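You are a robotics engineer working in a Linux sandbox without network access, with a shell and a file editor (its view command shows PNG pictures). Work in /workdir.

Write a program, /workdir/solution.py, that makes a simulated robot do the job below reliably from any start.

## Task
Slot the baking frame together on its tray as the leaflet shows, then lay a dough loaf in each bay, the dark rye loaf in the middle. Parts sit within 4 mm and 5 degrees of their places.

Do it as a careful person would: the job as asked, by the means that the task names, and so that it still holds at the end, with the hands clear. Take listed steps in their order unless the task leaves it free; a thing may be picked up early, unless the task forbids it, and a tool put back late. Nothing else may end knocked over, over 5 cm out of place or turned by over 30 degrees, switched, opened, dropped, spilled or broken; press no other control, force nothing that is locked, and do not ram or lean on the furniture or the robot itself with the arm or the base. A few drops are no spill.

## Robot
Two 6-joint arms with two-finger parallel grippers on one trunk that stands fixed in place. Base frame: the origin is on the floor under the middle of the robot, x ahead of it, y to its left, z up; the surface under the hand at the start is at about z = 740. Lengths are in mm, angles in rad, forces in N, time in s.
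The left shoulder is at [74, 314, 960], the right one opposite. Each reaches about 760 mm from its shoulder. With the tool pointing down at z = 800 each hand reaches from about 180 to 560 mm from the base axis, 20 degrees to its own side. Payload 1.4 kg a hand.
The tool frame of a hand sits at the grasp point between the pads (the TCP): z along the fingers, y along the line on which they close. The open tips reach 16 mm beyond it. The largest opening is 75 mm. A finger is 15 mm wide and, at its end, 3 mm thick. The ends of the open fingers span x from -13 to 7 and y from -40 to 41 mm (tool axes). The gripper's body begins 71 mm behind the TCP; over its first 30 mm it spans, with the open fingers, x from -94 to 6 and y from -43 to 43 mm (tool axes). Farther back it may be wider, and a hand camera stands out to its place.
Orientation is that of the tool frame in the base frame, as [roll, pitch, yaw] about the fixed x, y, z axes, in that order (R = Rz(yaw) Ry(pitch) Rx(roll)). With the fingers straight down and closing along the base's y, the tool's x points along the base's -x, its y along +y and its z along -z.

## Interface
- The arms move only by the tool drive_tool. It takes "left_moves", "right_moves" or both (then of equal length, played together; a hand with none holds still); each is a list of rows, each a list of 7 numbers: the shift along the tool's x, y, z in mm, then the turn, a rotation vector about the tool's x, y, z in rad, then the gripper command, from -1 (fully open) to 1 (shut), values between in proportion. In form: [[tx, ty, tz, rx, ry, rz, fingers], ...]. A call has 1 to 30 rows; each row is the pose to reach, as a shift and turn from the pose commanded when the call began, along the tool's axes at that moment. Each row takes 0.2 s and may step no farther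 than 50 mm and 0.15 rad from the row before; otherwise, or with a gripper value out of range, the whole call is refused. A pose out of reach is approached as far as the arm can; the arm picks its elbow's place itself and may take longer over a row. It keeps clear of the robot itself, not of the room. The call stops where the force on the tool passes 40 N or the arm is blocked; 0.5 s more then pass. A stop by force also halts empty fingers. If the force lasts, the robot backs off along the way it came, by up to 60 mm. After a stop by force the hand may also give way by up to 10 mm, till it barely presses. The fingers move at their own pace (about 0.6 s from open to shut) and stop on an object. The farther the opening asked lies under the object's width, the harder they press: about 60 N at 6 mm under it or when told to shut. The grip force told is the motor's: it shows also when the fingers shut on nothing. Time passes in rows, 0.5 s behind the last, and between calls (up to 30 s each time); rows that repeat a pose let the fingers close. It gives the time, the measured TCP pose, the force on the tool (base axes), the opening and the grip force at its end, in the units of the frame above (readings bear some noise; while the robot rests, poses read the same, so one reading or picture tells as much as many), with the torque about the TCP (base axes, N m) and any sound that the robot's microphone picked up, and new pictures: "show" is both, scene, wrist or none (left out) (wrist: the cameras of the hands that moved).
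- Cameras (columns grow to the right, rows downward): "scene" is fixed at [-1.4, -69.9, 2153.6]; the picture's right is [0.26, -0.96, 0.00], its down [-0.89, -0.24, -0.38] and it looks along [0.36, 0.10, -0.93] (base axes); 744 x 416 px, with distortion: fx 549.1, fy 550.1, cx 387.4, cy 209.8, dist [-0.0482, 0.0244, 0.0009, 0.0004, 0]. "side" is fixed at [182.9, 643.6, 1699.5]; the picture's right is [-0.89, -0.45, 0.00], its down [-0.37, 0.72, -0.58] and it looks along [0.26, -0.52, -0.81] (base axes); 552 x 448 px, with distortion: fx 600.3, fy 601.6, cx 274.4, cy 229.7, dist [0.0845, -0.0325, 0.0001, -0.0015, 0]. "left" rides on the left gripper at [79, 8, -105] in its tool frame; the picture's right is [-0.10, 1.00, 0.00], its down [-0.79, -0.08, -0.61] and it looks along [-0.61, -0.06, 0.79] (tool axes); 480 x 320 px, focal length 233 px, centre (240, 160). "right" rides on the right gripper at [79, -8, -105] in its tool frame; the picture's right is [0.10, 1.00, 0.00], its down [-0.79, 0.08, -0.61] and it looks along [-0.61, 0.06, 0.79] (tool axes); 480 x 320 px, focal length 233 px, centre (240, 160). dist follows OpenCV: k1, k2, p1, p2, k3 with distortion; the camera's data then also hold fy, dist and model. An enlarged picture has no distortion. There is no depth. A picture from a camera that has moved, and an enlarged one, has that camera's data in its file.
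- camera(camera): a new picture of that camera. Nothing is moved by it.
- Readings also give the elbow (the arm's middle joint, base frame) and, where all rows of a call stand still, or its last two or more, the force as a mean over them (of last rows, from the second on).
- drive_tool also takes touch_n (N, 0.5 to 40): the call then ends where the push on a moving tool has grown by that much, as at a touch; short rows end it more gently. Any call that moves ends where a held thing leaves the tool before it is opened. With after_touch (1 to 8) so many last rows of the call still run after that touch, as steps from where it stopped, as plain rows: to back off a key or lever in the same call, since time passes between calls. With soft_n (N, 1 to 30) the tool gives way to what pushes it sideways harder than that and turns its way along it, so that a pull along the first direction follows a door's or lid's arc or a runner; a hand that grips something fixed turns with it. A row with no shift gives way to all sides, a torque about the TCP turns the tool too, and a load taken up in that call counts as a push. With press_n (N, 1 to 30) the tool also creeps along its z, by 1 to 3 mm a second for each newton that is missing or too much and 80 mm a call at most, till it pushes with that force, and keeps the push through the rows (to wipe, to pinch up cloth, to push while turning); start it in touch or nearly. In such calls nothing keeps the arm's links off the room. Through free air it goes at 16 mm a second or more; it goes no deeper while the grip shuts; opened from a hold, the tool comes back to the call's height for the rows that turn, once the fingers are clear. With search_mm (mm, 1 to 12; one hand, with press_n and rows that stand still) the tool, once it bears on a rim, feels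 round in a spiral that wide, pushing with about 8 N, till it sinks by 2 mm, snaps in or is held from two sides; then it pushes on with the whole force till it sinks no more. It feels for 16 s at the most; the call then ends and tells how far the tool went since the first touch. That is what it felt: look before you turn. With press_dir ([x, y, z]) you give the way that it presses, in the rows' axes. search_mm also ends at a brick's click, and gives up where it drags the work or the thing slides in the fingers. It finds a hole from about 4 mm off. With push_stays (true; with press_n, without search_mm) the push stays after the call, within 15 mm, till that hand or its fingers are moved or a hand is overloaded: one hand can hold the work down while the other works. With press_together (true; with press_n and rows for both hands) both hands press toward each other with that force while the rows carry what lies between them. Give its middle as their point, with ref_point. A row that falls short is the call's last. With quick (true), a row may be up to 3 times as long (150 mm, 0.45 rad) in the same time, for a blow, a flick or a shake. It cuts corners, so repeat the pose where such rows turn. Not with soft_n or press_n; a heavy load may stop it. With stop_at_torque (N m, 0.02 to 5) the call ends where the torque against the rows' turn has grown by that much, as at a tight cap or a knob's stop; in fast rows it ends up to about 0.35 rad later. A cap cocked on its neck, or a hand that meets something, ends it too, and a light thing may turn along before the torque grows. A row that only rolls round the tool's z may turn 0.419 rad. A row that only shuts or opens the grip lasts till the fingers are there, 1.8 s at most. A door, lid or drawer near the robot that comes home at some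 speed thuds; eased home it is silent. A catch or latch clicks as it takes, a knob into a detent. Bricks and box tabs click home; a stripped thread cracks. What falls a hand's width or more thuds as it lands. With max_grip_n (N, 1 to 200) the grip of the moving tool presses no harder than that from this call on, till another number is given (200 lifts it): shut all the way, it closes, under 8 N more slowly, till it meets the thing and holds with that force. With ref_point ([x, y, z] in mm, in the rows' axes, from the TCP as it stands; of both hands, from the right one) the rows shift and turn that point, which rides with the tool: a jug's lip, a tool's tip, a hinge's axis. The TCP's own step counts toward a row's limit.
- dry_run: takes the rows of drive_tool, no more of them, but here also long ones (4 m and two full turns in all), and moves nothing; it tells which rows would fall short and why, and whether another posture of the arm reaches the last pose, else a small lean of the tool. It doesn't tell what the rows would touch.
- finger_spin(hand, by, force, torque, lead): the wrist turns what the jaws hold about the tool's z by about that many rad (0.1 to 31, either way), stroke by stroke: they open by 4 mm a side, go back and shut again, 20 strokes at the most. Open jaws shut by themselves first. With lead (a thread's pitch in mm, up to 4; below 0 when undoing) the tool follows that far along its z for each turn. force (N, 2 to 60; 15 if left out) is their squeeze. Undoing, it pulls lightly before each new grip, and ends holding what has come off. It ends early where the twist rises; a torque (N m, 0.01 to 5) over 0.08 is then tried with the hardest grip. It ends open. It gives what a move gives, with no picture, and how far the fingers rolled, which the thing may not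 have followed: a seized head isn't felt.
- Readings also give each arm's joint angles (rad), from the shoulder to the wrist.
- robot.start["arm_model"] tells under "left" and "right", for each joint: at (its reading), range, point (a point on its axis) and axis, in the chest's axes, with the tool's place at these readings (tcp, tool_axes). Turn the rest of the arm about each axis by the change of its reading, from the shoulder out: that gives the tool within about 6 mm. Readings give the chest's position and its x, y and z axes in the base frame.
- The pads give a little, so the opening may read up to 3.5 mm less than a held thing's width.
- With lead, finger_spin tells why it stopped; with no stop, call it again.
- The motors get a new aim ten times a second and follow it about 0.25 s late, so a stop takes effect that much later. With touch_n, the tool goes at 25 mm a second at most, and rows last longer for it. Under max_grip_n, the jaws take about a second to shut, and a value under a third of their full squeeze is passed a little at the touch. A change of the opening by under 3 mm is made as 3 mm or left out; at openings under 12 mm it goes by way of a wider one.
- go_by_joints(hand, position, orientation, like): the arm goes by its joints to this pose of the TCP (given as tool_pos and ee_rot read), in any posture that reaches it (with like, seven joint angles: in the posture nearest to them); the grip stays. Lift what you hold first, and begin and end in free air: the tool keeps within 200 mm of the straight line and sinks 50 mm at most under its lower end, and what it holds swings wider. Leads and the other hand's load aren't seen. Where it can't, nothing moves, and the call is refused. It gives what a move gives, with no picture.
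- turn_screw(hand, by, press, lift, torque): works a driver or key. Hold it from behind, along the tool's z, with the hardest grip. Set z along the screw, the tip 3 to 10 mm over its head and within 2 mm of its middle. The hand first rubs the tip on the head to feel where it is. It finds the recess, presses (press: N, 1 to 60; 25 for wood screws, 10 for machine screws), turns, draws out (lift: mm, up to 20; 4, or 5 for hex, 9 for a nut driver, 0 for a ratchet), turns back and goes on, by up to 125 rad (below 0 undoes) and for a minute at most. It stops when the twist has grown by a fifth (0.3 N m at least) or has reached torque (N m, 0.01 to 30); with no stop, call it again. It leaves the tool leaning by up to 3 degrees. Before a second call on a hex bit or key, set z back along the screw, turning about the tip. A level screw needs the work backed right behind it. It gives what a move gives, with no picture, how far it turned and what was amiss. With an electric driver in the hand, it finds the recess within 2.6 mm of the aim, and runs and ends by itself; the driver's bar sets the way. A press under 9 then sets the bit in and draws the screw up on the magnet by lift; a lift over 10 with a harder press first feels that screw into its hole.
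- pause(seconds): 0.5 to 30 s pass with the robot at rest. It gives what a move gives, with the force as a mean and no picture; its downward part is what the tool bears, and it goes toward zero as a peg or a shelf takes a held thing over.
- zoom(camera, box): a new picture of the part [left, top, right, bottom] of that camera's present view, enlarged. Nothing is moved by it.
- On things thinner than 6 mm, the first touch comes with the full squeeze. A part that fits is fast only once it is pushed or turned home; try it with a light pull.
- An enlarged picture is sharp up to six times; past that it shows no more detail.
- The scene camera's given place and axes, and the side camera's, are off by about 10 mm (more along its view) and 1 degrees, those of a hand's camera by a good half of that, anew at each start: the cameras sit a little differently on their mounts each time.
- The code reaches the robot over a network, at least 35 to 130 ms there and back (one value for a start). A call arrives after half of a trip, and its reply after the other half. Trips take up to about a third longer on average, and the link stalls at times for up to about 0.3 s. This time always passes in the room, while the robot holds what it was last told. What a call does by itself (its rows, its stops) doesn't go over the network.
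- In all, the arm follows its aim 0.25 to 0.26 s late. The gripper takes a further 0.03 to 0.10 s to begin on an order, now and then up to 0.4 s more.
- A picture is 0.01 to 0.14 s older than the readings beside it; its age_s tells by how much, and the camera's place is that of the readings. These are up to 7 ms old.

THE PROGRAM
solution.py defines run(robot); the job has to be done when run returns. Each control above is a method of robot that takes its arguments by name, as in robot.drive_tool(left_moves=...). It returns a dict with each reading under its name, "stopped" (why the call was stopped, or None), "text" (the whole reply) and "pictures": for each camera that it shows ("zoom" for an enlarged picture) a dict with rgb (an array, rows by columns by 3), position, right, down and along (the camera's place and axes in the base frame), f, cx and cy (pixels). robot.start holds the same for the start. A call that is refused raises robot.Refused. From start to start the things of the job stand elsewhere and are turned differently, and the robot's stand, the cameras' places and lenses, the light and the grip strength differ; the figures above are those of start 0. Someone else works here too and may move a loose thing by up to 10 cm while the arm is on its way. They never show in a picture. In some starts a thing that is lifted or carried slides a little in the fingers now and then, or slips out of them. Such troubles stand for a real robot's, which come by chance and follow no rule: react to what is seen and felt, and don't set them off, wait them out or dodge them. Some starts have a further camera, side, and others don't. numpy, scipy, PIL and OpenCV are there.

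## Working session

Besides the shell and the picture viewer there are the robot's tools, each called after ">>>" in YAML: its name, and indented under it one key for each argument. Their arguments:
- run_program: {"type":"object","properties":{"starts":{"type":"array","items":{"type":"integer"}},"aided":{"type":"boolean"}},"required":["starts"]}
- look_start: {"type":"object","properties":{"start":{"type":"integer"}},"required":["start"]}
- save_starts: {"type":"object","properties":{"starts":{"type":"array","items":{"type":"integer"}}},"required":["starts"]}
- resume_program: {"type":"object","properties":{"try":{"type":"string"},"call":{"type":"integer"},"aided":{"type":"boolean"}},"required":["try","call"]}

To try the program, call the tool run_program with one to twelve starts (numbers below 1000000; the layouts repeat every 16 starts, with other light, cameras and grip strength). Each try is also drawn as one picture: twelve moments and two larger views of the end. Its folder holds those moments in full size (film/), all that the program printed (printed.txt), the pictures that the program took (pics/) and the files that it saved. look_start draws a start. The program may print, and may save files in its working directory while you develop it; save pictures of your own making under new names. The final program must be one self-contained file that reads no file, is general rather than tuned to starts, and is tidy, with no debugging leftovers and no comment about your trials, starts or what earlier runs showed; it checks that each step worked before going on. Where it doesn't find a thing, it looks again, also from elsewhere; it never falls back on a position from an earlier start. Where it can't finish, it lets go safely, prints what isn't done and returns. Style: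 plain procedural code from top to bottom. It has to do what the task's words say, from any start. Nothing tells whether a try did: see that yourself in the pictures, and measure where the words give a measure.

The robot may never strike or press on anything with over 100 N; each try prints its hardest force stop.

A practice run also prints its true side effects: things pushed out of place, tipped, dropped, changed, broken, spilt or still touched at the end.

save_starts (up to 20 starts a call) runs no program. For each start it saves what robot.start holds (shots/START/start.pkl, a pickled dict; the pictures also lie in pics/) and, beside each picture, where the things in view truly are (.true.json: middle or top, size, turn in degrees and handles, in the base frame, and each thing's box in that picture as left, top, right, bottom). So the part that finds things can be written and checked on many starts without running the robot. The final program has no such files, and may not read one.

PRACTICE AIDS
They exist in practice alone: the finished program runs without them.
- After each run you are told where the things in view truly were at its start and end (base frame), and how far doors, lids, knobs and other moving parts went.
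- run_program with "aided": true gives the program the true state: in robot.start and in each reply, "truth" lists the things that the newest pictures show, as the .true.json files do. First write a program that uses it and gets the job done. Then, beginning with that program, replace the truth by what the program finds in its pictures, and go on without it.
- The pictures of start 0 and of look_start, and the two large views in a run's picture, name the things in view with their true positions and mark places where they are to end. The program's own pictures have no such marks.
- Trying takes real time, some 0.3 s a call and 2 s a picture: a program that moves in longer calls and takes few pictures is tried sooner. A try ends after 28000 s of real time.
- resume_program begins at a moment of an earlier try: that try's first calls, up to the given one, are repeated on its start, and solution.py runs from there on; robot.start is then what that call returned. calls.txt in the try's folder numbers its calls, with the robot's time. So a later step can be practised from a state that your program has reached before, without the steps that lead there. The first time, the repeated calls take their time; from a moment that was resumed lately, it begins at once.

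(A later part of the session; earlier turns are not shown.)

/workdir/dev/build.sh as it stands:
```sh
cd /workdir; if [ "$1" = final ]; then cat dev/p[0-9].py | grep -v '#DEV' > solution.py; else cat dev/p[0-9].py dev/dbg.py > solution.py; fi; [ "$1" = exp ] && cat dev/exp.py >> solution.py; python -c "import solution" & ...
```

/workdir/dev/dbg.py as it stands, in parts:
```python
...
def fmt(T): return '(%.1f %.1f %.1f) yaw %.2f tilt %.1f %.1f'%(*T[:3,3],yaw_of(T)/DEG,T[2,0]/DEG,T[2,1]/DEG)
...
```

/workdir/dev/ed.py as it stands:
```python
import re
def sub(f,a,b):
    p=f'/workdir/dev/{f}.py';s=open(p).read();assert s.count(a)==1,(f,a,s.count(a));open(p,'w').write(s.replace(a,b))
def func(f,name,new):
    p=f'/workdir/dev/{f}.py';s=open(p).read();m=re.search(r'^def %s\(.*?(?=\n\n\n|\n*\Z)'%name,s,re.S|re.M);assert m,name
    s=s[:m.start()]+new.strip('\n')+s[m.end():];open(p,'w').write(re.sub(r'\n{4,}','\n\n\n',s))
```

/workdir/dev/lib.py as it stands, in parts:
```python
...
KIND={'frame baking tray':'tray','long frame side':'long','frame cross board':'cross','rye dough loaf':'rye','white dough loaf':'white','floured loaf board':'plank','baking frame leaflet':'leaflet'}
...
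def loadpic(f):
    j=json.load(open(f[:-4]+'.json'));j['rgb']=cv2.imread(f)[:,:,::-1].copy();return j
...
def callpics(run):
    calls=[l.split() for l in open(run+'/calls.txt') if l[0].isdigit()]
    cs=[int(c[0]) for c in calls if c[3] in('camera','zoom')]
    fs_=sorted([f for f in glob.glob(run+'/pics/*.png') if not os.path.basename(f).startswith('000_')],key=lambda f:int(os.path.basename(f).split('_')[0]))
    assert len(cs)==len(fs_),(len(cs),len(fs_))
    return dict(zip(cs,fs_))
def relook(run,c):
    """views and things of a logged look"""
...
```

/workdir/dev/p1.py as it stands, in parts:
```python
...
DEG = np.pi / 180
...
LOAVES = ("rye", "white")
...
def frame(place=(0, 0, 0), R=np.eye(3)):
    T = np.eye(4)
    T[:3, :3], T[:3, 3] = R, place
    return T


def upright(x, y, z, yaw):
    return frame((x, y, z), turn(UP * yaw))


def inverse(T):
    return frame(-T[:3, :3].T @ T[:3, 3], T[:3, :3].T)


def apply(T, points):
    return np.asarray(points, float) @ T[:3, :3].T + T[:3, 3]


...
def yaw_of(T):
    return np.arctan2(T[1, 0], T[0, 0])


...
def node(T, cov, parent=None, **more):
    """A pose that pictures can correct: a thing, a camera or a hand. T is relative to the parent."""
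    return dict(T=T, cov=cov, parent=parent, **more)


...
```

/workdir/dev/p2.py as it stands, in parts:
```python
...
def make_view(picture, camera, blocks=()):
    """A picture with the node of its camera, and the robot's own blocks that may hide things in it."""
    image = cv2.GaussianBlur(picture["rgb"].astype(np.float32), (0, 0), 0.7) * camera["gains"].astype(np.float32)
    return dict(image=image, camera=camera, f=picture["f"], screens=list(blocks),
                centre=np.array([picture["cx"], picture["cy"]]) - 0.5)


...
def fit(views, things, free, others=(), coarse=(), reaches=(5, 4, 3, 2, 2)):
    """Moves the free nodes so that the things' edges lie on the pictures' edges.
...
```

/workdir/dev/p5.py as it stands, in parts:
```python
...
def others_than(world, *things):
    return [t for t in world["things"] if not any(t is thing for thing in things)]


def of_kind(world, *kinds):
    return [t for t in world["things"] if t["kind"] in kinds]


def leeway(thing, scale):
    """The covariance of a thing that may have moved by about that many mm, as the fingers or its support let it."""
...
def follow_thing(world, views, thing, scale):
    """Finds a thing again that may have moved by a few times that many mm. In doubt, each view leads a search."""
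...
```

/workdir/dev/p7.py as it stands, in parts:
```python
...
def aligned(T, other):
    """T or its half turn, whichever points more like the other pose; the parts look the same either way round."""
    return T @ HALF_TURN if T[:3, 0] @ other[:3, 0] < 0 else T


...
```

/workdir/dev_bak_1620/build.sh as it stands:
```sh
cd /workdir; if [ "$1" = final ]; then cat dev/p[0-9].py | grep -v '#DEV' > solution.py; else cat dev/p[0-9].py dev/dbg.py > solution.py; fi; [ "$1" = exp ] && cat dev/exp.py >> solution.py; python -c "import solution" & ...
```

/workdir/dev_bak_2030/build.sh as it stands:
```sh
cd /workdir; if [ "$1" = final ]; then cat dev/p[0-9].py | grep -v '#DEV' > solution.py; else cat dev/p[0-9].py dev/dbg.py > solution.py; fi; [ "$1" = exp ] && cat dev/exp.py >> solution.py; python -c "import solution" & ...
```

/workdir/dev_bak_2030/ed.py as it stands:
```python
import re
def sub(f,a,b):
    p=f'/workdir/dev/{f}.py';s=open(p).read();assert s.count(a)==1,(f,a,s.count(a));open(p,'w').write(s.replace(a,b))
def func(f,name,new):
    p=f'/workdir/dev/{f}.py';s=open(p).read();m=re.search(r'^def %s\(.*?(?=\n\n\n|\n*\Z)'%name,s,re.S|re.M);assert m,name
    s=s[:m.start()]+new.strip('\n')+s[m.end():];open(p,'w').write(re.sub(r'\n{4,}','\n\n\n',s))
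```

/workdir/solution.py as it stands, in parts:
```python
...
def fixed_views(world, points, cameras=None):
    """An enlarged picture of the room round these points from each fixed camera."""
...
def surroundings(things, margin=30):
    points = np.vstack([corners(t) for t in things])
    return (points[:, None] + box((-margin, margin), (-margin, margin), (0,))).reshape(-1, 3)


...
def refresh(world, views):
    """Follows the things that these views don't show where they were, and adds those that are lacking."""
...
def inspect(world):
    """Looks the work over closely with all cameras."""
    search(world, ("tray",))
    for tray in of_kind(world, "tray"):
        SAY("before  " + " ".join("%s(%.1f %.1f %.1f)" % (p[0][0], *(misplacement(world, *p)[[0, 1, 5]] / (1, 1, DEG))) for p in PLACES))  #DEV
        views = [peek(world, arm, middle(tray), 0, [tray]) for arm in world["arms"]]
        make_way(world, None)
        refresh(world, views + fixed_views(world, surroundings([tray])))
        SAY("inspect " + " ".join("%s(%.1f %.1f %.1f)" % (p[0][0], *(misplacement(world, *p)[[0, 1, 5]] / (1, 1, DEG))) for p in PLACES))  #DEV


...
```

```bash
cd /workdir && cat > dev/r1.py <<'E'
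exec(open('/workdir/dev/lib.py').read())
run='/workdir/runs/072_start168'
M,L=pickle.load(open(run+'/log.pkl','rb'))
for l in L:
    if l['c']<700 or not l['truth']: continue
    tr=[t for t in l['truth'] if 'rye' in t['name']]
    est=[T for k,T,h in l['things'] if k=='rye']
    if tr and est: print(l['c'],len(l['cams']),np.round(tr[0]['centre'],1),tr[0].get('yaw'),fmt(est[0]))
E
python dev/r1.py | tail -45; cat dev/p1.py | sed -n 1,220p
```

```text
705 3 [412.  50. 763.] -179.0 (429.0 72.8 744.0) yaw 1.93 tilt 0.0 0.0
712 3 [412.  50. 763.] -179.0 (429.1 72.7 744.0) yaw 1.86 tilt 0.0 0.0
718 1 [412.  50. 763.] -179.0 (428.9 72.0 744.0) yaw 1.66 tilt 0.0 0.0
723 1 [412.  50. 763.] -179.0 (428.8 71.9 744.0) yaw 1.78 tilt 0.0 0.0
739 1 [412.  50. 763.] -179.0 (428.4 71.9 744.0) yaw 1.35 tilt 0.0 0.0
744 1 [412.  50. 763.] -179.0 (428.0 72.1 744.0) yaw 1.42 tilt 0.0 0.0
761 3 [407.  50. 763.] -179.0 (428.0 71.8 744.0) yaw 1.43 tilt 0.0 0.0
768 3 [407.  50. 763.] -179.0 (428.0 71.8 744.0) yaw 1.46 tilt 0.0 0.0
774 1 [407.  50. 763.] -179.0 (427.7 71.5 744.0) yaw 1.51 tilt 0.0 0.0
779 1 [407.  50. 763.] -179.0 (427.6 71.6 744.0) yaw 1.61 tilt 0.0 0.0
791 1 [407.  50. 763.] -179.0 (427.4 71.5 744.0) yaw 1.34 tilt 0.0 0.0
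796 1 [407.  50. 763.] -179.0 (427.3 71.7 744.0) yaw 1.30 tilt 0.0 0.0
815 3 [403.  50. 763.] -179.0 (427.3 71.6 744.0) yaw 1.25 tilt 0.0 0.0
822 3 [403.  50. 763.] -179.0 (427.2 71.5 744.0) yaw 1.22 tilt 0.0 0.0
828 1 [403.  50. 763.] -179.0 (427.1 71.4 744.0) yaw 0.99 tilt 0.0 0.0
833 1 [403.  50. 763.] -179.0 (427.1 71.4 744.0) yaw 0.99 tilt 0.0 0.0
846 1 [403.  50. 763.] -179.0 (426.9 71.3 744.0) yaw 0.91 tilt 0.0 0.0
850 1 [403.  50. 763.] -179.0 (426.8 71.4 744.0) yaw 0.86 tilt 0.0 0.0
870 3 [402.  50. 763.] -179.0 (426.7 71.5 744.0) yaw 0.96 tilt 0.0 0.0
876 3 [402.  50. 763.] -179.0 (426.7 71.5 744.0) yaw 1.00 tilt 0.0 0.0
882 1 [402.  50. 763.] -179.0 (415.1 70.7 744.0) yaw 0.57 tilt 0.0 -0.0
888 1 [402.  50. 763.] -179.0 (415.1 70.8 744.0) yaw 0.55 tilt 0.0 -0.0
920 3 [402.  50. 763.] -180.0 (417.0 70.7 744.0) yaw 0.11 tilt -0.0 0.0
927 3 [402.  50. 763.] -180.0 (417.0 70.7 744.0) yaw 0.16 tilt -0.0 0.0
933 1 [402.  50. 763.] -180.0 (416.6 70.7 744.0) yaw -0.14 tilt -0.0 -0.0
937 1 [402.  50. 763.] -180.0 (416.6 70.7 744.0) yaw 0.09 tilt -0.0 0.0
956 3 [408.  49. 763.] 180.0 (416.7 70.4 744.0) yaw -0.02 tilt -0.0 0.0
962 3 [408.  49. 763.] 180.0 (416.8 70.3 744.0) yaw -0.00 tilt -0.0 0.0
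968 1 [408.  49. 763.] 180.0 (417.1 70.3 744.0) yaw 0.16 tilt -0.0 0.0
975 1 [408.  49. 763.] 180.0 (417.2 70.2 744.0) yaw 0.38 tilt 0.0 0.0
995 3 [415.  49. 763.] 180.0 (417.3 69.9 744.0) yaw 0.31 tilt -0.0 0.0
1002 3 [415.  49. 763.] 180.0 (417.3 69.9 744.0) yaw 0.36 tilt -0.0 0.0
1008 1 [415.  49. 763.] 180.0 (417.4 70.0 744.0) yaw 0.72 tilt 0.0 0.0
1011 1 [415.  49. 763.] 180.0 (417.5 70.6 744.0) yaw 0.51 tilt 0.0 0.0
1042 3 [419.  48. 763.] 180.0 (433.1 68.4 744.0) yaw 0.16 tilt 0.0 0.0
1049 3 [419.  48. 763.] 180.0 (433.1 68.3 744.0) yaw -0.04 tilt 0.0 0.0
"""Slots the baking frame together on its tray and lays a loaf in each bay.

Edge models of the tray, the boards, the loaves and the fingers are fitted to the pictures. That tells
where the things are, where each hand truly is, and how a part lies in the fingers. Units: mm and rad.
"""
import itertools

import cv2
import numpy as np
from scipy.spatial import Delaunay, KDTree
from scipy.spatial.transform import Rotation

SIDE = {"left": 1, "right": -1}
DEG = np.pi / 180
UP = np.array([0.0, 0.0, 1.0])
TABLE = 740.0
WORK_MIDDLE = np.array([440.0, 0.0, TABLE])
TRAY_SIZE = (334.0, 197.0, 16.0)
TRAY_FLOOR = 4.0
LOAF_SIZE = (98.3, 52.4, 37.8)
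PLANK_SIZE = (280.0, 170.0, 12.0)
THICK, HEIGHT = 12.0, 55.0
FRAME_TOP = TABLE + TRAY_FLOOR + HEIGHT
LENGTH = {"long": 312.0, "cross": 175.0}
SLOTS = {"long": (-132.0, -44.0, 44.0, 132.0), "cross": (-63.5, 63.5)}
SLOT_WIDTH, SLOT_DEPTH, LEAD_WIDTH, LEAD_DEPTH = 13.0, 28.0, 2.5, 5.0
TOOTH = 17.5  # what is left of a board beyond its last slot
LOAVES = ("rye", "white")
WEIGHT = {"long": 1.15, "cross": 0.65, "rye": 1.2, "white": 1.2}
OPEN = 75.0


# ---------------------------------------------------------------- frames

def turn(vector):
    return cv2.Rodrigues(np.asarray(vector, float))[0]


def turn_vector(R):
    return Rotation.from_matrix(R).as_rotvec()


def frame(place=(0, 0, 0), R=np.eye(3)):
    T = np.eye(4)
    T[:3, :3], T[:3, 3] = R, place
    return T


def upright(x, y, z, yaw):
    return frame((x, y, z), turn(UP * yaw))


def inverse(T):
    return frame(-T[:3, :3].T @ T[:3, 3], T[:3, :3].T)


def apply(T, points):
    return np.asarray(points, float) @ T[:3, :3].T + T[:3, 3]


def nudge(T, step):
    """T after a shift and a turn along its own axes."""
    return T @ frame(step[:3], turn(step[3:]))


def step_between(A, B):
    D = inverse(A) @ B
    return np.r_[D[:3, 3], turn_vector(D[:3, :3])]


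def yaw_of(T):
    return np.arctan2(T[1, 0], T[0, 0])


def unit(v):
    return v / np.maximum(np.linalg.norm(v, axis=-1, keepdims=True), 1e-9)


def spread(shift, angle):
    """Covariance of a pose from its deviations in mm and degrees, one for all axes or one each."""
    return np.diag(np.r_[np.ones(3) * shift, np.ones(3) * angle * DEG] ** 2)


def node(T, cov, parent=None, **more):
    """A pose that pictures can correct: a thing, a camera or a hand. T is relative to the parent."""
    return dict(T=T, cov=cov, parent=parent, **more)


def lineage(n):
    return [] if n is None else [n] + lineage(n["parent"])


def placed(n):
    return n["T"] if n["parent"] is None else placed(n["parent"]) @ n["T"]


# ---------------------------------------------------------------- shapes

def box(xs, ys, zs):
    return np.array(list(itertools.product(xs, ys, zs)), float)


def faces_of(blocks):
    """The six outward planes (normal, offset) of each eight-cornered block."""
    blocks = np.asarray(blocks, float).reshape(-1, 8, 3)
    quads = blocks[:, [[0, 1, 3, 2], [4, 5, 7, 6], [0, 1, 5, 4], [2, 3, 7, 6], [0, 2, 6, 4], [1, 3, 7, 5]]]
    normals = unit(np.cross(quads[:, :, 2] - quads[:, :, 0], quads[:, :, 3] - quads[:, :, 1]))
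    normals *= np.sign(np.sum(normals * (quads.mean(2) - blocks.mean(1)[:, None]), 2))[..., None]
    return normals, np.einsum("bfk,bck->bfc", normals, blocks).max(2)


def edge_samples(edges, spacing=3.0):
    """Rows of (point, direction, the normals of both faces) along the edges (start, end, normal, normal)."""
    rows = []
    for a, b, first, second in np.array(edges, float):
        count = max(1, round(np.linalg.norm(b - a) / spacing) - 1)
        rows += [(a + (b - a) * (k + 1) / (count + 1), unit(b - a), first, second) for k in range(count)]
    return np.array(rows)


def board_shape(kind):
    """A standing board along x, with its origin under its middle; a cross board has its slots below."""
    half, w, t = LENGTH[kind] / 2, SLOT_WIDTH / 2, THICK / 2
    outline = [(half, 0), (-half, 0), (-half, HEIGHT)]
    for x in SLOTS[kind]:
        flank = [(w + LEAD_WIDTH, HEIGHT), (w, HEIGHT - LEAD_DEPTH), (w, HEIGHT - SLOT_DEPTH)]
        outline += [(x - a, z) for a, z in flank] + [(x + a, z) for a, z in flank[::-1]]
    outline = np.array([(x, 0, z) for x, z in outline + [(half, HEIGHT)]], float)
    cuts = [-half] + [x + s * w for x in SLOTS[kind] for s in (-1, 1)] + [half]
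    blocks = np.array([box((-half, half), (-t, t), (0, HEIGHT - SLOT_DEPTH))]
                      + [box(xs, (-t, t), (HEIGHT - SLOT_DEPTH, HEIGHT)) for xs in zip(cuts[::2], cuts[1::2])])
    if kind == "cross":
        outline, blocks = outline[::-1] * (1, 1, -1) + UP * HEIGHT, blocks * (1, 1, -1) + UP * HEIGHT
    side = np.array([0.0, 1.0, 0.0])
    following = np.roll(outline, -1, 0)
    normals = unit(np.cross(following - outline, side))
    edges = []
    for a, b, normal, before in zip(outline, following, normals, np.roll(normals, 1, 0)):
        edges += [(a + s * t * side, b + s * t * side, normal, s * side) for s in (-1, 1)]
        if before @ (b - a) < 0:
            edges.append((a - t * side, a + t * side, normal, before))
    return dict(edges=edge_samples(edges), blocks=blocks, colour="wood", size=np.array([2 * half, THICK, HEIGHT]))


def tray_shape():
    """The dark tray. Up to half of its outline may be lost in shadows."""
    a, b, h = TRAY_SIZE[0] / 2, TRAY_SIZE[1] / 2, TRAY_SIZE[2]
    arc = np.linspace(0, np.pi / 2, 4)
    hull = [(sx * (a - 8 + r * np.cos(t)), sy * (b - 8 + r * np.sin(t)), z) for sx in (-1, 1) for sy in (-1, 1)
            for t in arc for r, z in ((0.5, 0), (4.2, 1), (7, 3.8), (8, 7.5), (8, h - 1.5), (7, h))]
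    mouth = [(x - 2 * np.sign(x), y - 2 * np.sign(y), z) for x, y, z in hull if z == h]
    blocks = [box((3 - a, a - 3), (3 - b, b - 3), (2, TRAY_FLOOR - 1))]
    for s in (-1, 1):
        blocks += [box((s * (a - 4), s * (a - 2)), (4 - b, b - 4), (3, h)),
                   box((4 - a, a - 4), (s * (b - 4), s * (b - 2)), (3, h))]
    return dict(hull=np.array(hull), mouth=np.array(mouth), blocks=np.array(blocks), colour="tray",
                size=np.array(TRAY_SIZE), trust=0.6, rough=0.7, showing=0.5)


def plank_shape():
    """The floured board on and round which the loaves wait."""
    a, b, h = PLANK_SIZE
    hull = box((-a / 2, a / 2), (-b / 2, b / 2), (0, h))
    return dict(hull=hull, blocks=np.zeros((0, 8, 3)), colour="plank", size=np.array(PLANK_SIZE), rough=3)


def loaf_shape(colour, p=2.5, q=2.3, belly=14.8):
    """A rounded loaf along x, with its origin under its middle; it is widest at the height of its belly."""
    around, up = np.meshgrid(np.arange(48) * np.pi / 24, np.linspace(-1.4, 1.4, 21))
    rays = np.stack([np.cos(around) * np.cos(up), np.sin(around) * np.cos(up), np.sin(up)], -1).reshape(-1, 3)
    x, y, z = abs(rays.T)
    x, y, z = rays.T / ((x ** p + y ** p) ** (q / p) + z ** q) ** (1 / q)
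    length, width, height = LOAF_SIZE
    hull = np.stack([x * length / 2, y * width / 2, np.maximum(belly + z * np.where(z > 0, height - belly, 20), 0)], 1)
    core = box((-34, 34), (-17, 17), (7, 29))
    return dict(hull=hull, blocks=core[None], colour=colour, size=np.array(LOAF_SIZE), trust=0.35, rough=1.3)


def outline_samples(line, eye, spacing=3.0):
    """Edge samples along a line that shows as an outline from the eye, with the thing on its left."""
    way = np.r_[0, np.cumsum(np.linalg.norm(np.cross(np.diff(line, axis=0), unit(eye - line[1:])), axis=1))]
    stops = np.arange(spacing / 2, way[-1] - 1, spacing)
    points, before, after = (np.stack([np.interp(stops + d, way, c) for c in line.T], 1) for d in (0, -1, 1))
    sight = unit(eye - points)
    outward = unit(np.cross(after - before, sight))
    return np.stack([points, np.cross(sight, outward), unit(outward + sight), unit(outward - sight)], 1)


def hull_outline(hull, eye):
    back = unit(eye - np.clip(eye, hull.min(0), hull.max(0)) + 1e-6)
    right = np.linalg.svd(back[None])[2][1]
    flat = (hull - eye) @ np.array([right, np.cross(back, right)]).T / np.maximum((eye - hull) @ back, 1)[:, None]
    rim = cv2.convexHull((1000 * flat).astype(np.float32), returnPoints=False)[:, 0]
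    return outline_samples(hull[np.r_[rim, rim[0]]], eye)


def finger_shape(side, camera_side):
    """The finger on one side of the tool's y, in the tool's axes from its pad. The camera's side carries a rack."""
    line = [(-43, 0.2, -36.1), (-8.3, 0.1, 15), (4.6, 0, 15.7), (5.7, 2.5, 15.4), (5.7, 7.4, -11.7), (6, 13.7, -27.3),
            (6.2, 23, -50)]
    if side == camera_side:
        line += [(3.8, 24.6, -57.3), (3.6, 24.9, -68.8), (-7.8, 25.4, -68.5)]
    else:
        line += [(7.1, 24.7, -61.8), (-13.9, 24.3, -62.1)]
    edges = outline_samples((np.array(line) * (1, side, 1))[::-side], np.array([79.0, -30.0 * side, -105.0]), 2.0)
    return dict(edges=edges, blocks=np.zeros((0, 8, 3)), colour="dark")


def gripper_blocks(width):
    """Nine blocks that enclose the fingers and the palm, and one for the motor, in the tool's axes."""
    sections = [(16, -8, 2.5), (-12, -27, 7.5), (-27, -37, 14), (-50, -55, 23), (-71, -92, 26)]
    fingers = [[(6 if front else back, side * (width / 2 + thick * outer), z)
                for front in (0, 1) for outer in (0, 1) for z, back, thick in pair]
               for side in (-1, 1) for pair in zip(sections, sections[1:])]
    return np.array(fingers + [box((-94, 7), (-48, 48), (-101, -63)), box((-80, -8), (-36, 36), (-200, -101))])


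SHAPES = {"long": board_shape("long"), "cross": board_shape("cross"), "tray": tray_shape(), "plank": plank_shape(),
          "white": loaf_shape("white"), "rye": loaf_shape("rye")}
HAND_CAMERA = box((62, 96), (-24, 24), (-124, -90))
```

```bash
cd /workdir && cat > dev/r2.py <<'E'
exec(open('/workdir/dev/lib.py').read())
import re,sys
from multiprocessing import Pool
def inspect_views(run,c,L,P):
    ls=[l for l in L if l['c']<c and l['tool'] is not None][-2:]
    views=[]
    for l in ls:
        v,things=relook(run,l['c']);views.append(v[-1])
    n=len(ls[-1]['cams'])-1
    for k in range(n):
        f=P[[x for x in P if x<=c][k-n]];p=loadpic(f)
        views.append(make_view(p,node(ls[-1]['cams'][k],None,gains=ls[-1]['gains'][k]),()))
    return views,things,ls[-1]['truth']
def errs(things,truth):
    tt=[t for t in truth if 'tray' in t['name']][0];TT=upright(*tt['centre'],(tt['yaw']*DEG+np.pi/2)%np.pi-np.pi/2)
    T=[t for t in things if t['kind']=='tray'][0]['T'];T=aligned(T,TT);out=[]
    for t in things:
        if t['kind'] in LOAVES:
            p=apply(inverse(T),t['T'][:3,3])[:2]
            q=[(apply(inverse(TT),u['centre'])[:2],u['yaw']*DEG-yaw_of(TT)) for u in truth if KIND.get(u['name'])==t['kind']]
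            if not q: out.append((np.nan,)*3);continue
            q,y=min(q,key=lambda q:np.linalg.norm(q[0]-p))
            out.append((*(p-q),((yaw_of(t['T'])-yaw_of(T)-y+np.pi/2)%np.pi-np.pi/2)/DEG))
    return np.array(out)
def variants(world,views):
    for t in world['things']: t['cov']=leeway(t,.6)
    fit(views,world['things'],world['things']);yield 'base'
    keep=[dict(t) for t in world['things']]
    def reset():
        for t,k in zip(world['things'],keep): t.update(k)
    for t in of_kind(world,*LOAVES): follow_thing(world,views,t,3)
    yield 'follow';reset()
    for t in of_kind(world,*LOAVES):
        trials=[dict(t,T=t['T']@frame((s,0,0)),cov=leeway(t,3)) for s in (0,-4,4,-8,8)]
        for u in trials: fit(views,[u],[u],others_than(world,t))
        t.update(max(trials,key=fitness))
    yield 'multi';reset()
    for t in of_kind(world,*LOAVES):
        t['cov']=leeway(t,3);fit(views,[t],[t],others_than(world,t))
    yield 'wide'
def job(a):
    run,c=a
    try:
        M,L=pickle.load(open(run+'/log.pkl','rb'));P=callpics(run)
        views,things,truth=inspect_views(run,c,L,P)
        if not truth or not any(t['kind'] in LOAVES for t in things): return None
        for t in things: t.update(level=abs(t['T'][2,3]-744)<1,overturned=False)
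        world=dict(things=things,planks=[])
        return run,c,{n:errs(things,truth) for n in variants(world,views)},[t['kind'] for t in things if t['kind'] in LOAVES]
    except Exception as e: return None
if __name__=='__main__':
    jobs=[(r,int(m)) for pat in sys.argv[1:] for r in sorted(glob.glob('/workdir/runs/'+pat)) if os.path.exists(r+'/log.pkl') for m in re.findall(r'^c(\d+) inspect',open(r+'/log.txt').read(),re.M)]
    print(len(jobs))
    with Pool(os.cpu_count()) as p: R=[r for r in p.map(job,jobs) if r]
    pickle.dump(R,open('/tmp/r2.pkl','wb'))
    for run,c,E,kinds in R:
        for i,k in enumerate(kinds):
            if max(np.abs(e[i,:2]).max() for e in E.values())>2.2: print(run[-14:],c,k,' '.join('%s(%.1f %.1f %.1f)'%(n,*e[i]) for n,e in E.items()))
    for n in R[0][2]:
        for kind in LOAVES:
            e=np.array([E[n][i] for _,_,E,ks in R for i,k in enumerate(ks) if k==kind]);e=e[np.isfinite(e).all(1)]
            print(n,kind,len(e),'rms',np.sqrt((e**2).mean(0)),'p90',np.percentile(abs(e),90,0))
E
nproc; time python dev/r2.py '072_start168'
```

```text
2
9
s/072_start168 716 rye base(-1.6 3.5 0.9) follow(-0.5 0.3 0.4) multi(-0.5 -0.2 0.3) wide(-0.5 0.3 0.4)
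s/072_start168 772 white base(-0.4 2.6 -1.9) follow(0.3 0.2 -1.4) multi(0.3 1.0 -1.2) wide(0.3 0.2 -1.4)
s/072_start168 772 rye base(-1.2 7.4 0.8) follow(-0.3 1.0 -0.5) multi(-0.3 0.3 -0.3) wide(-0.3 1.0 -0.6)
s/072_start168 826 rye base(-1.0 10.5 0.3) follow(-0.6 -0.0 -0.2) multi(-0.6 -0.8 -0.1) wide(-0.2 7.0 -3.8)
s/072_start168 880 rye base(-1.1 11.0 0.3) follow(-0.3 0.1 -0.2) multi(-0.3 -0.3 -0.2) wide(-0.8 7.3 -0.7)
s/072_start168 966 rye base(-0.8 -4.6 0.2) follow(-0.8 0.2 0.3) multi(-0.8 0.5 0.1) wide(-0.8 0.2 0.3)
s/072_start168 1006 rye base(-0.4 -11.3 0.9) follow(-0.4 -2.8 0.9) multi(-0.5 -1.9 0.6) wide(-0.3 -2.9 0.7)
base rye 9 rms [0.9  7.04 0.6 ] p90 [ 1.25 11.02  0.92]
base white 18 rms [0.25 1.04 1.03] p90 [0.37 1.35 1.34]
follow rye 9 rms [0.45 1.02 0.49] p90 [0.64 1.39 0.78]
follow white 18 rms [0.33 0.6  1.1 ] p90 [0.5  0.91 1.41]
multi rye 9 rms [0.45 0.77 0.4 ] p90 [0.61 1.05 0.65]
multi white 18 rms [0.31 0.64 1.04] p90 [0.49 0.94 1.34]
wide rye 9 rms [0.46 3.52 1.37] p90 [0.76 7.02 1.39]
wide white 18 rms [0.33 0.6  1.1 ] p90 [0.5  0.89 1.41]
real	0m20.955s
user	0m39.172s
sys	0m0.168s
```

```bash
cd /workdir && time python dev/r2.py '072_start*' '062_start*' '041_start*' '071_start*' | tail -60
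```

```text
104
s/072_start129 755 white base(-0.6 -2.3 -0.5) follow(-0.6 0.9 0.9) multi(-0.6 1.1 1.0) wide(-0.6 0.9 0.9)
s/072_start129 885 rye base(-1.0 -4.8 0.5) follow(-0.4 -0.4 1.2) multi(-0.3 -1.3 1.1) wide(-0.4 -0.4 1.3)
s/072_start129 919 rye base(-0.7 -3.5 -0.2) follow(-0.2 -0.7 1.1) multi(-0.2 -1.2 1.1) wide(-0.2 -0.7 1.1)
s/072_start132 465 white base(-3.1 -1.8 -0.7) follow(-3.2 -2.3 -0.9) multi(-6.6 -3.0 -1.7) wide(-3.1 -2.3 -0.8)
s/072_start132 465 white base(0.7 -0.2 7.5) follow(2.5 -2.0 -0.5) multi(4.1 -2.4 -0.6) wide(2.3 -1.8 2.2)
s/072_start132 594 white base(3.0 -1.8 0.2) follow(2.7 -1.9 -0.3) multi(2.4 -2.2 0.0) wide(3.0 -2.0 -0.3)
s/072_start132 705 rye base(-0.5 -2.8 0.1) follow(-0.5 -2.8 0.1) multi(-0.5 -2.8 0.1) wide(-0.5 -2.8 0.1)
s/072_start132 705 white base(-1.5 -2.6 -1.0) follow(-1.3 -2.6 -1.0) multi(2.0 -1.8 -0.4) wide(-1.1 -2.6 -0.9)
s/072_start132 705 white base(2.8 1.3 -0.7) follow(2.9 1.7 -0.1) multi(1.5 0.0 0.1) wide(1.7 0.5 -0.1)
s/072_start132 743 white base(-1.5 -2.2 -1.2) follow(-1.5 -2.3 -1.5) multi(-1.5 -2.3 -1.5) wide(-1.5 -2.3 -1.5)
s/072_start132 743 white base(2.7 0.3 -0.6) follow(1.8 -0.1 -0.3) multi(1.9 -0.4 -0.1) wide(1.8 -0.1 -0.3)
s/072_start132 963 white base(1.6 -0.1 1.2) follow(2.4 0.8 -1.1) multi(2.4 0.9 -1.2) wide(2.4 0.9 -1.2)
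s/072_start132 1029 white base(1.6 1.0 1.9) follow(2.4 2.0 -0.9) multi(2.4 2.4 -1.5) wide(2.5 1.9 -0.8)
s/072_start135 473 rye base(1.4 3.6 0.2) follow(0.7 3.5 0.4) multi(0.7 3.5 0.5) wide(0.7 3.5 0.5)
s/072_start135 473 white base(-1.4 3.3 0.7) follow(-0.8 2.9 1.0) multi(2.9 3.5 0.8) wide(-0.8 2.9 1.0)
s/072_start135 473 white base(2.7 2.3 -1.6) follow(3.2 2.0 -1.3) multi(3.2 2.1 -1.2) wide(3.2 2.1 -1.2)
s/072_start135 630 white base(-0.1 3.0 0.2) follow(0.1 2.6 0.6) multi(0.1 2.6 0.6) wide(0.1 2.6 0.6)
s/072_start135 630 rye base(-5.7 0.8 -0.7) follow(-3.2 1.6 0.7) multi(-2.6 1.0 1.2) wide(-2.6 1.0 1.2)
s/072_start135 978 white base(0.3 2.7 0.2) follow(0.3 2.3 0.7) multi(0.3 2.3 0.7) wide(0.3 2.3 0.7)
s/072_start135 1003 white base(0.3 2.7 0.2) follow(0.3 2.4 0.5) multi(0.3 2.4 0.5) wide(0.3 2.4 0.5)
s/072_start138 425 white base(2.4 -0.2 -0.5) follow(2.3 -0.1 -0.6) multi(-5.5 -1.5 -0.5) wide(2.3 -0.1 -0.6)
s/072_start168 716 rye base(-1.6 3.5 0.9) follow(-0.5 0.3 0.4) multi(-0.5 -0.2 0.3) wide(-0.5 0.3 0.4)
s/072_start168 772 white base(-0.4 2.6 -1.9) follow(0.3 0.2 -1.4) multi(0.3 1.0 -1.2) wide(0.3 0.2 -1.4)
s/072_start168 772 rye base(-1.2 7.4 0.8) follow(-0.3 1.0 -0.5) multi(-0.3 0.3 -0.3) wide(-0.3 1.0 -0.6)
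s/072_start168 826 rye base(-1.0 10.5 0.3) follow(-0.6 -0.0 -0.2) multi(-0.6 -0.8 -0.1) wide(-0.2 7.0 -3.8)
s/072_start168 880 rye base(-1.1 11.0 0.3) follow(-0.3 0.1 -0.2) multi(-0.3 -0.3 -0.2) wide(-0.8 7.3 -0.7)
s/072_start168 966 rye base(-0.8 -4.6 0.2) follow(-0.8 0.2 0.3) multi(-0.8 0.5 0.1) wide(-0.8 0.2 0.3)
s/072_start168 1006 rye base(-0.4 -11.3 0.9) follow(-0.4 -2.8 0.9) multi(-0.5 -1.9 0.6) wide(-0.3 -2.9 0.7)
s/062_start184 330 white base(3.3 2.3 -0.6) follow(3.3 2.3 -0.6) multi(3.3 2.3 -0.6) wide(3.3 2.3 -0.6)
s/062_start194 379 rye base(-3.9 -0.3 -2.1) follow(-2.0 0.8 -1.2) multi(-0.1 -1.3 0.8) wide(-2.2 0.6 -1.5)
s/062_start194 379 white base(1.3 2.4 1.1) follow(1.4 2.2 1.3) multi(1.4 2.2 1.3) wide(1.4 2.2 1.3)
s/062_start194 379 white base(2.9 2.3 -1.0) follow(2.9 2.1 -1.8) multi(-3.6 -3.4 -1.0) wide(2.9 2.2 -1.4)
base rye 76 rms [1.1  2.68 0.71] p90 [1.38 3.5  0.98]
base white 152 rms [0.91 1.01 0.93] p90 [1.39 1.81 1.15]
follow rye 76 rms [0.77 0.92 0.67] p90 [1.17 1.3  1.04]
follow white 152 rms [0.94 0.95 0.7 ] p90 [1.44 1.86 1.16]
multi rye 76 rms [0.66 0.93 0.66] p90 [0.98 1.33 1.05]
multi white 152 rms [1.16 1.03 0.69] p90 [1.44 1.8  1.21]
wide rye 76 rms [0.75 1.47 0.82] p90 [1.19 1.4  1.15]
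wide white 152 rms [0.92 0.94 0.71] p90 [1.44 1.74 1.2 ]
real	2m28.875s
user	4m50.799s
sys	0m0.716s
```

```bash
cd /workdir && cat > /tmp/e.py <<'E'
exec(open('/workdir/dev/ed.py').read())
sub('p7','''        refresh(world, views + fixed_views(world, surroundings([tray])))
''','''        views += fixed_views(world, surroundings([tray]))
        refresh(world, views)
        for loaf in [t for t in of_kind(world, *LOAVES) if t["level"]]:
            follow_thing(world, views, loaf, 3)
''')
sub('p7','"""Looks the work over closely with all cameras."""','"""Looks the work over closely with all cameras. A loaf is sought anew, as a shift along it hardly shows."""')
E
python /tmp/e.py && sh dev/build.sh; grep -n "def inspect" -A 14 solution.py
```

```text
2517 solution.py
2376:def inspect(world):
2377-    """Looks the work over closely with all cameras. A loaf is sought anew, as a shift along it hardly shows."""
2378-    search(world, ("tray",))
2379-    for tray in of_kind(world, "tray"):
2380-        SAY("before  " + " ".join("%s(%.1f %.1f %.1f)" % (p[0][0], *(misplacement(world, *p)[[0, 1, 5]] / (1, 1, DEG))) for p in PLACES))  #DEV
2381-        views = [peek(world, arm, middle(tray), 0, [tray]) for arm in world["arms"]]
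2382-        make_way(world, None)
2383-        views += fixed_views(world, surroundings([tray]))
2384-        refresh(world, views)
2385-        for loaf in [t for t in of_kind(world, *LOAVES) if t["level"]]:
2386-            follow_thing(world, views, loaf, 3)
2387-        SAY("inspect " + " ".join("%s(%.1f %.1f %.1f)" % (p[0][0], *(misplacement(world, *p)[[0, 1, 5]] / (1, 1, DEG))) for p in PLACES))  #DEV
2388-
2389-
2390-def assemble(world):
```

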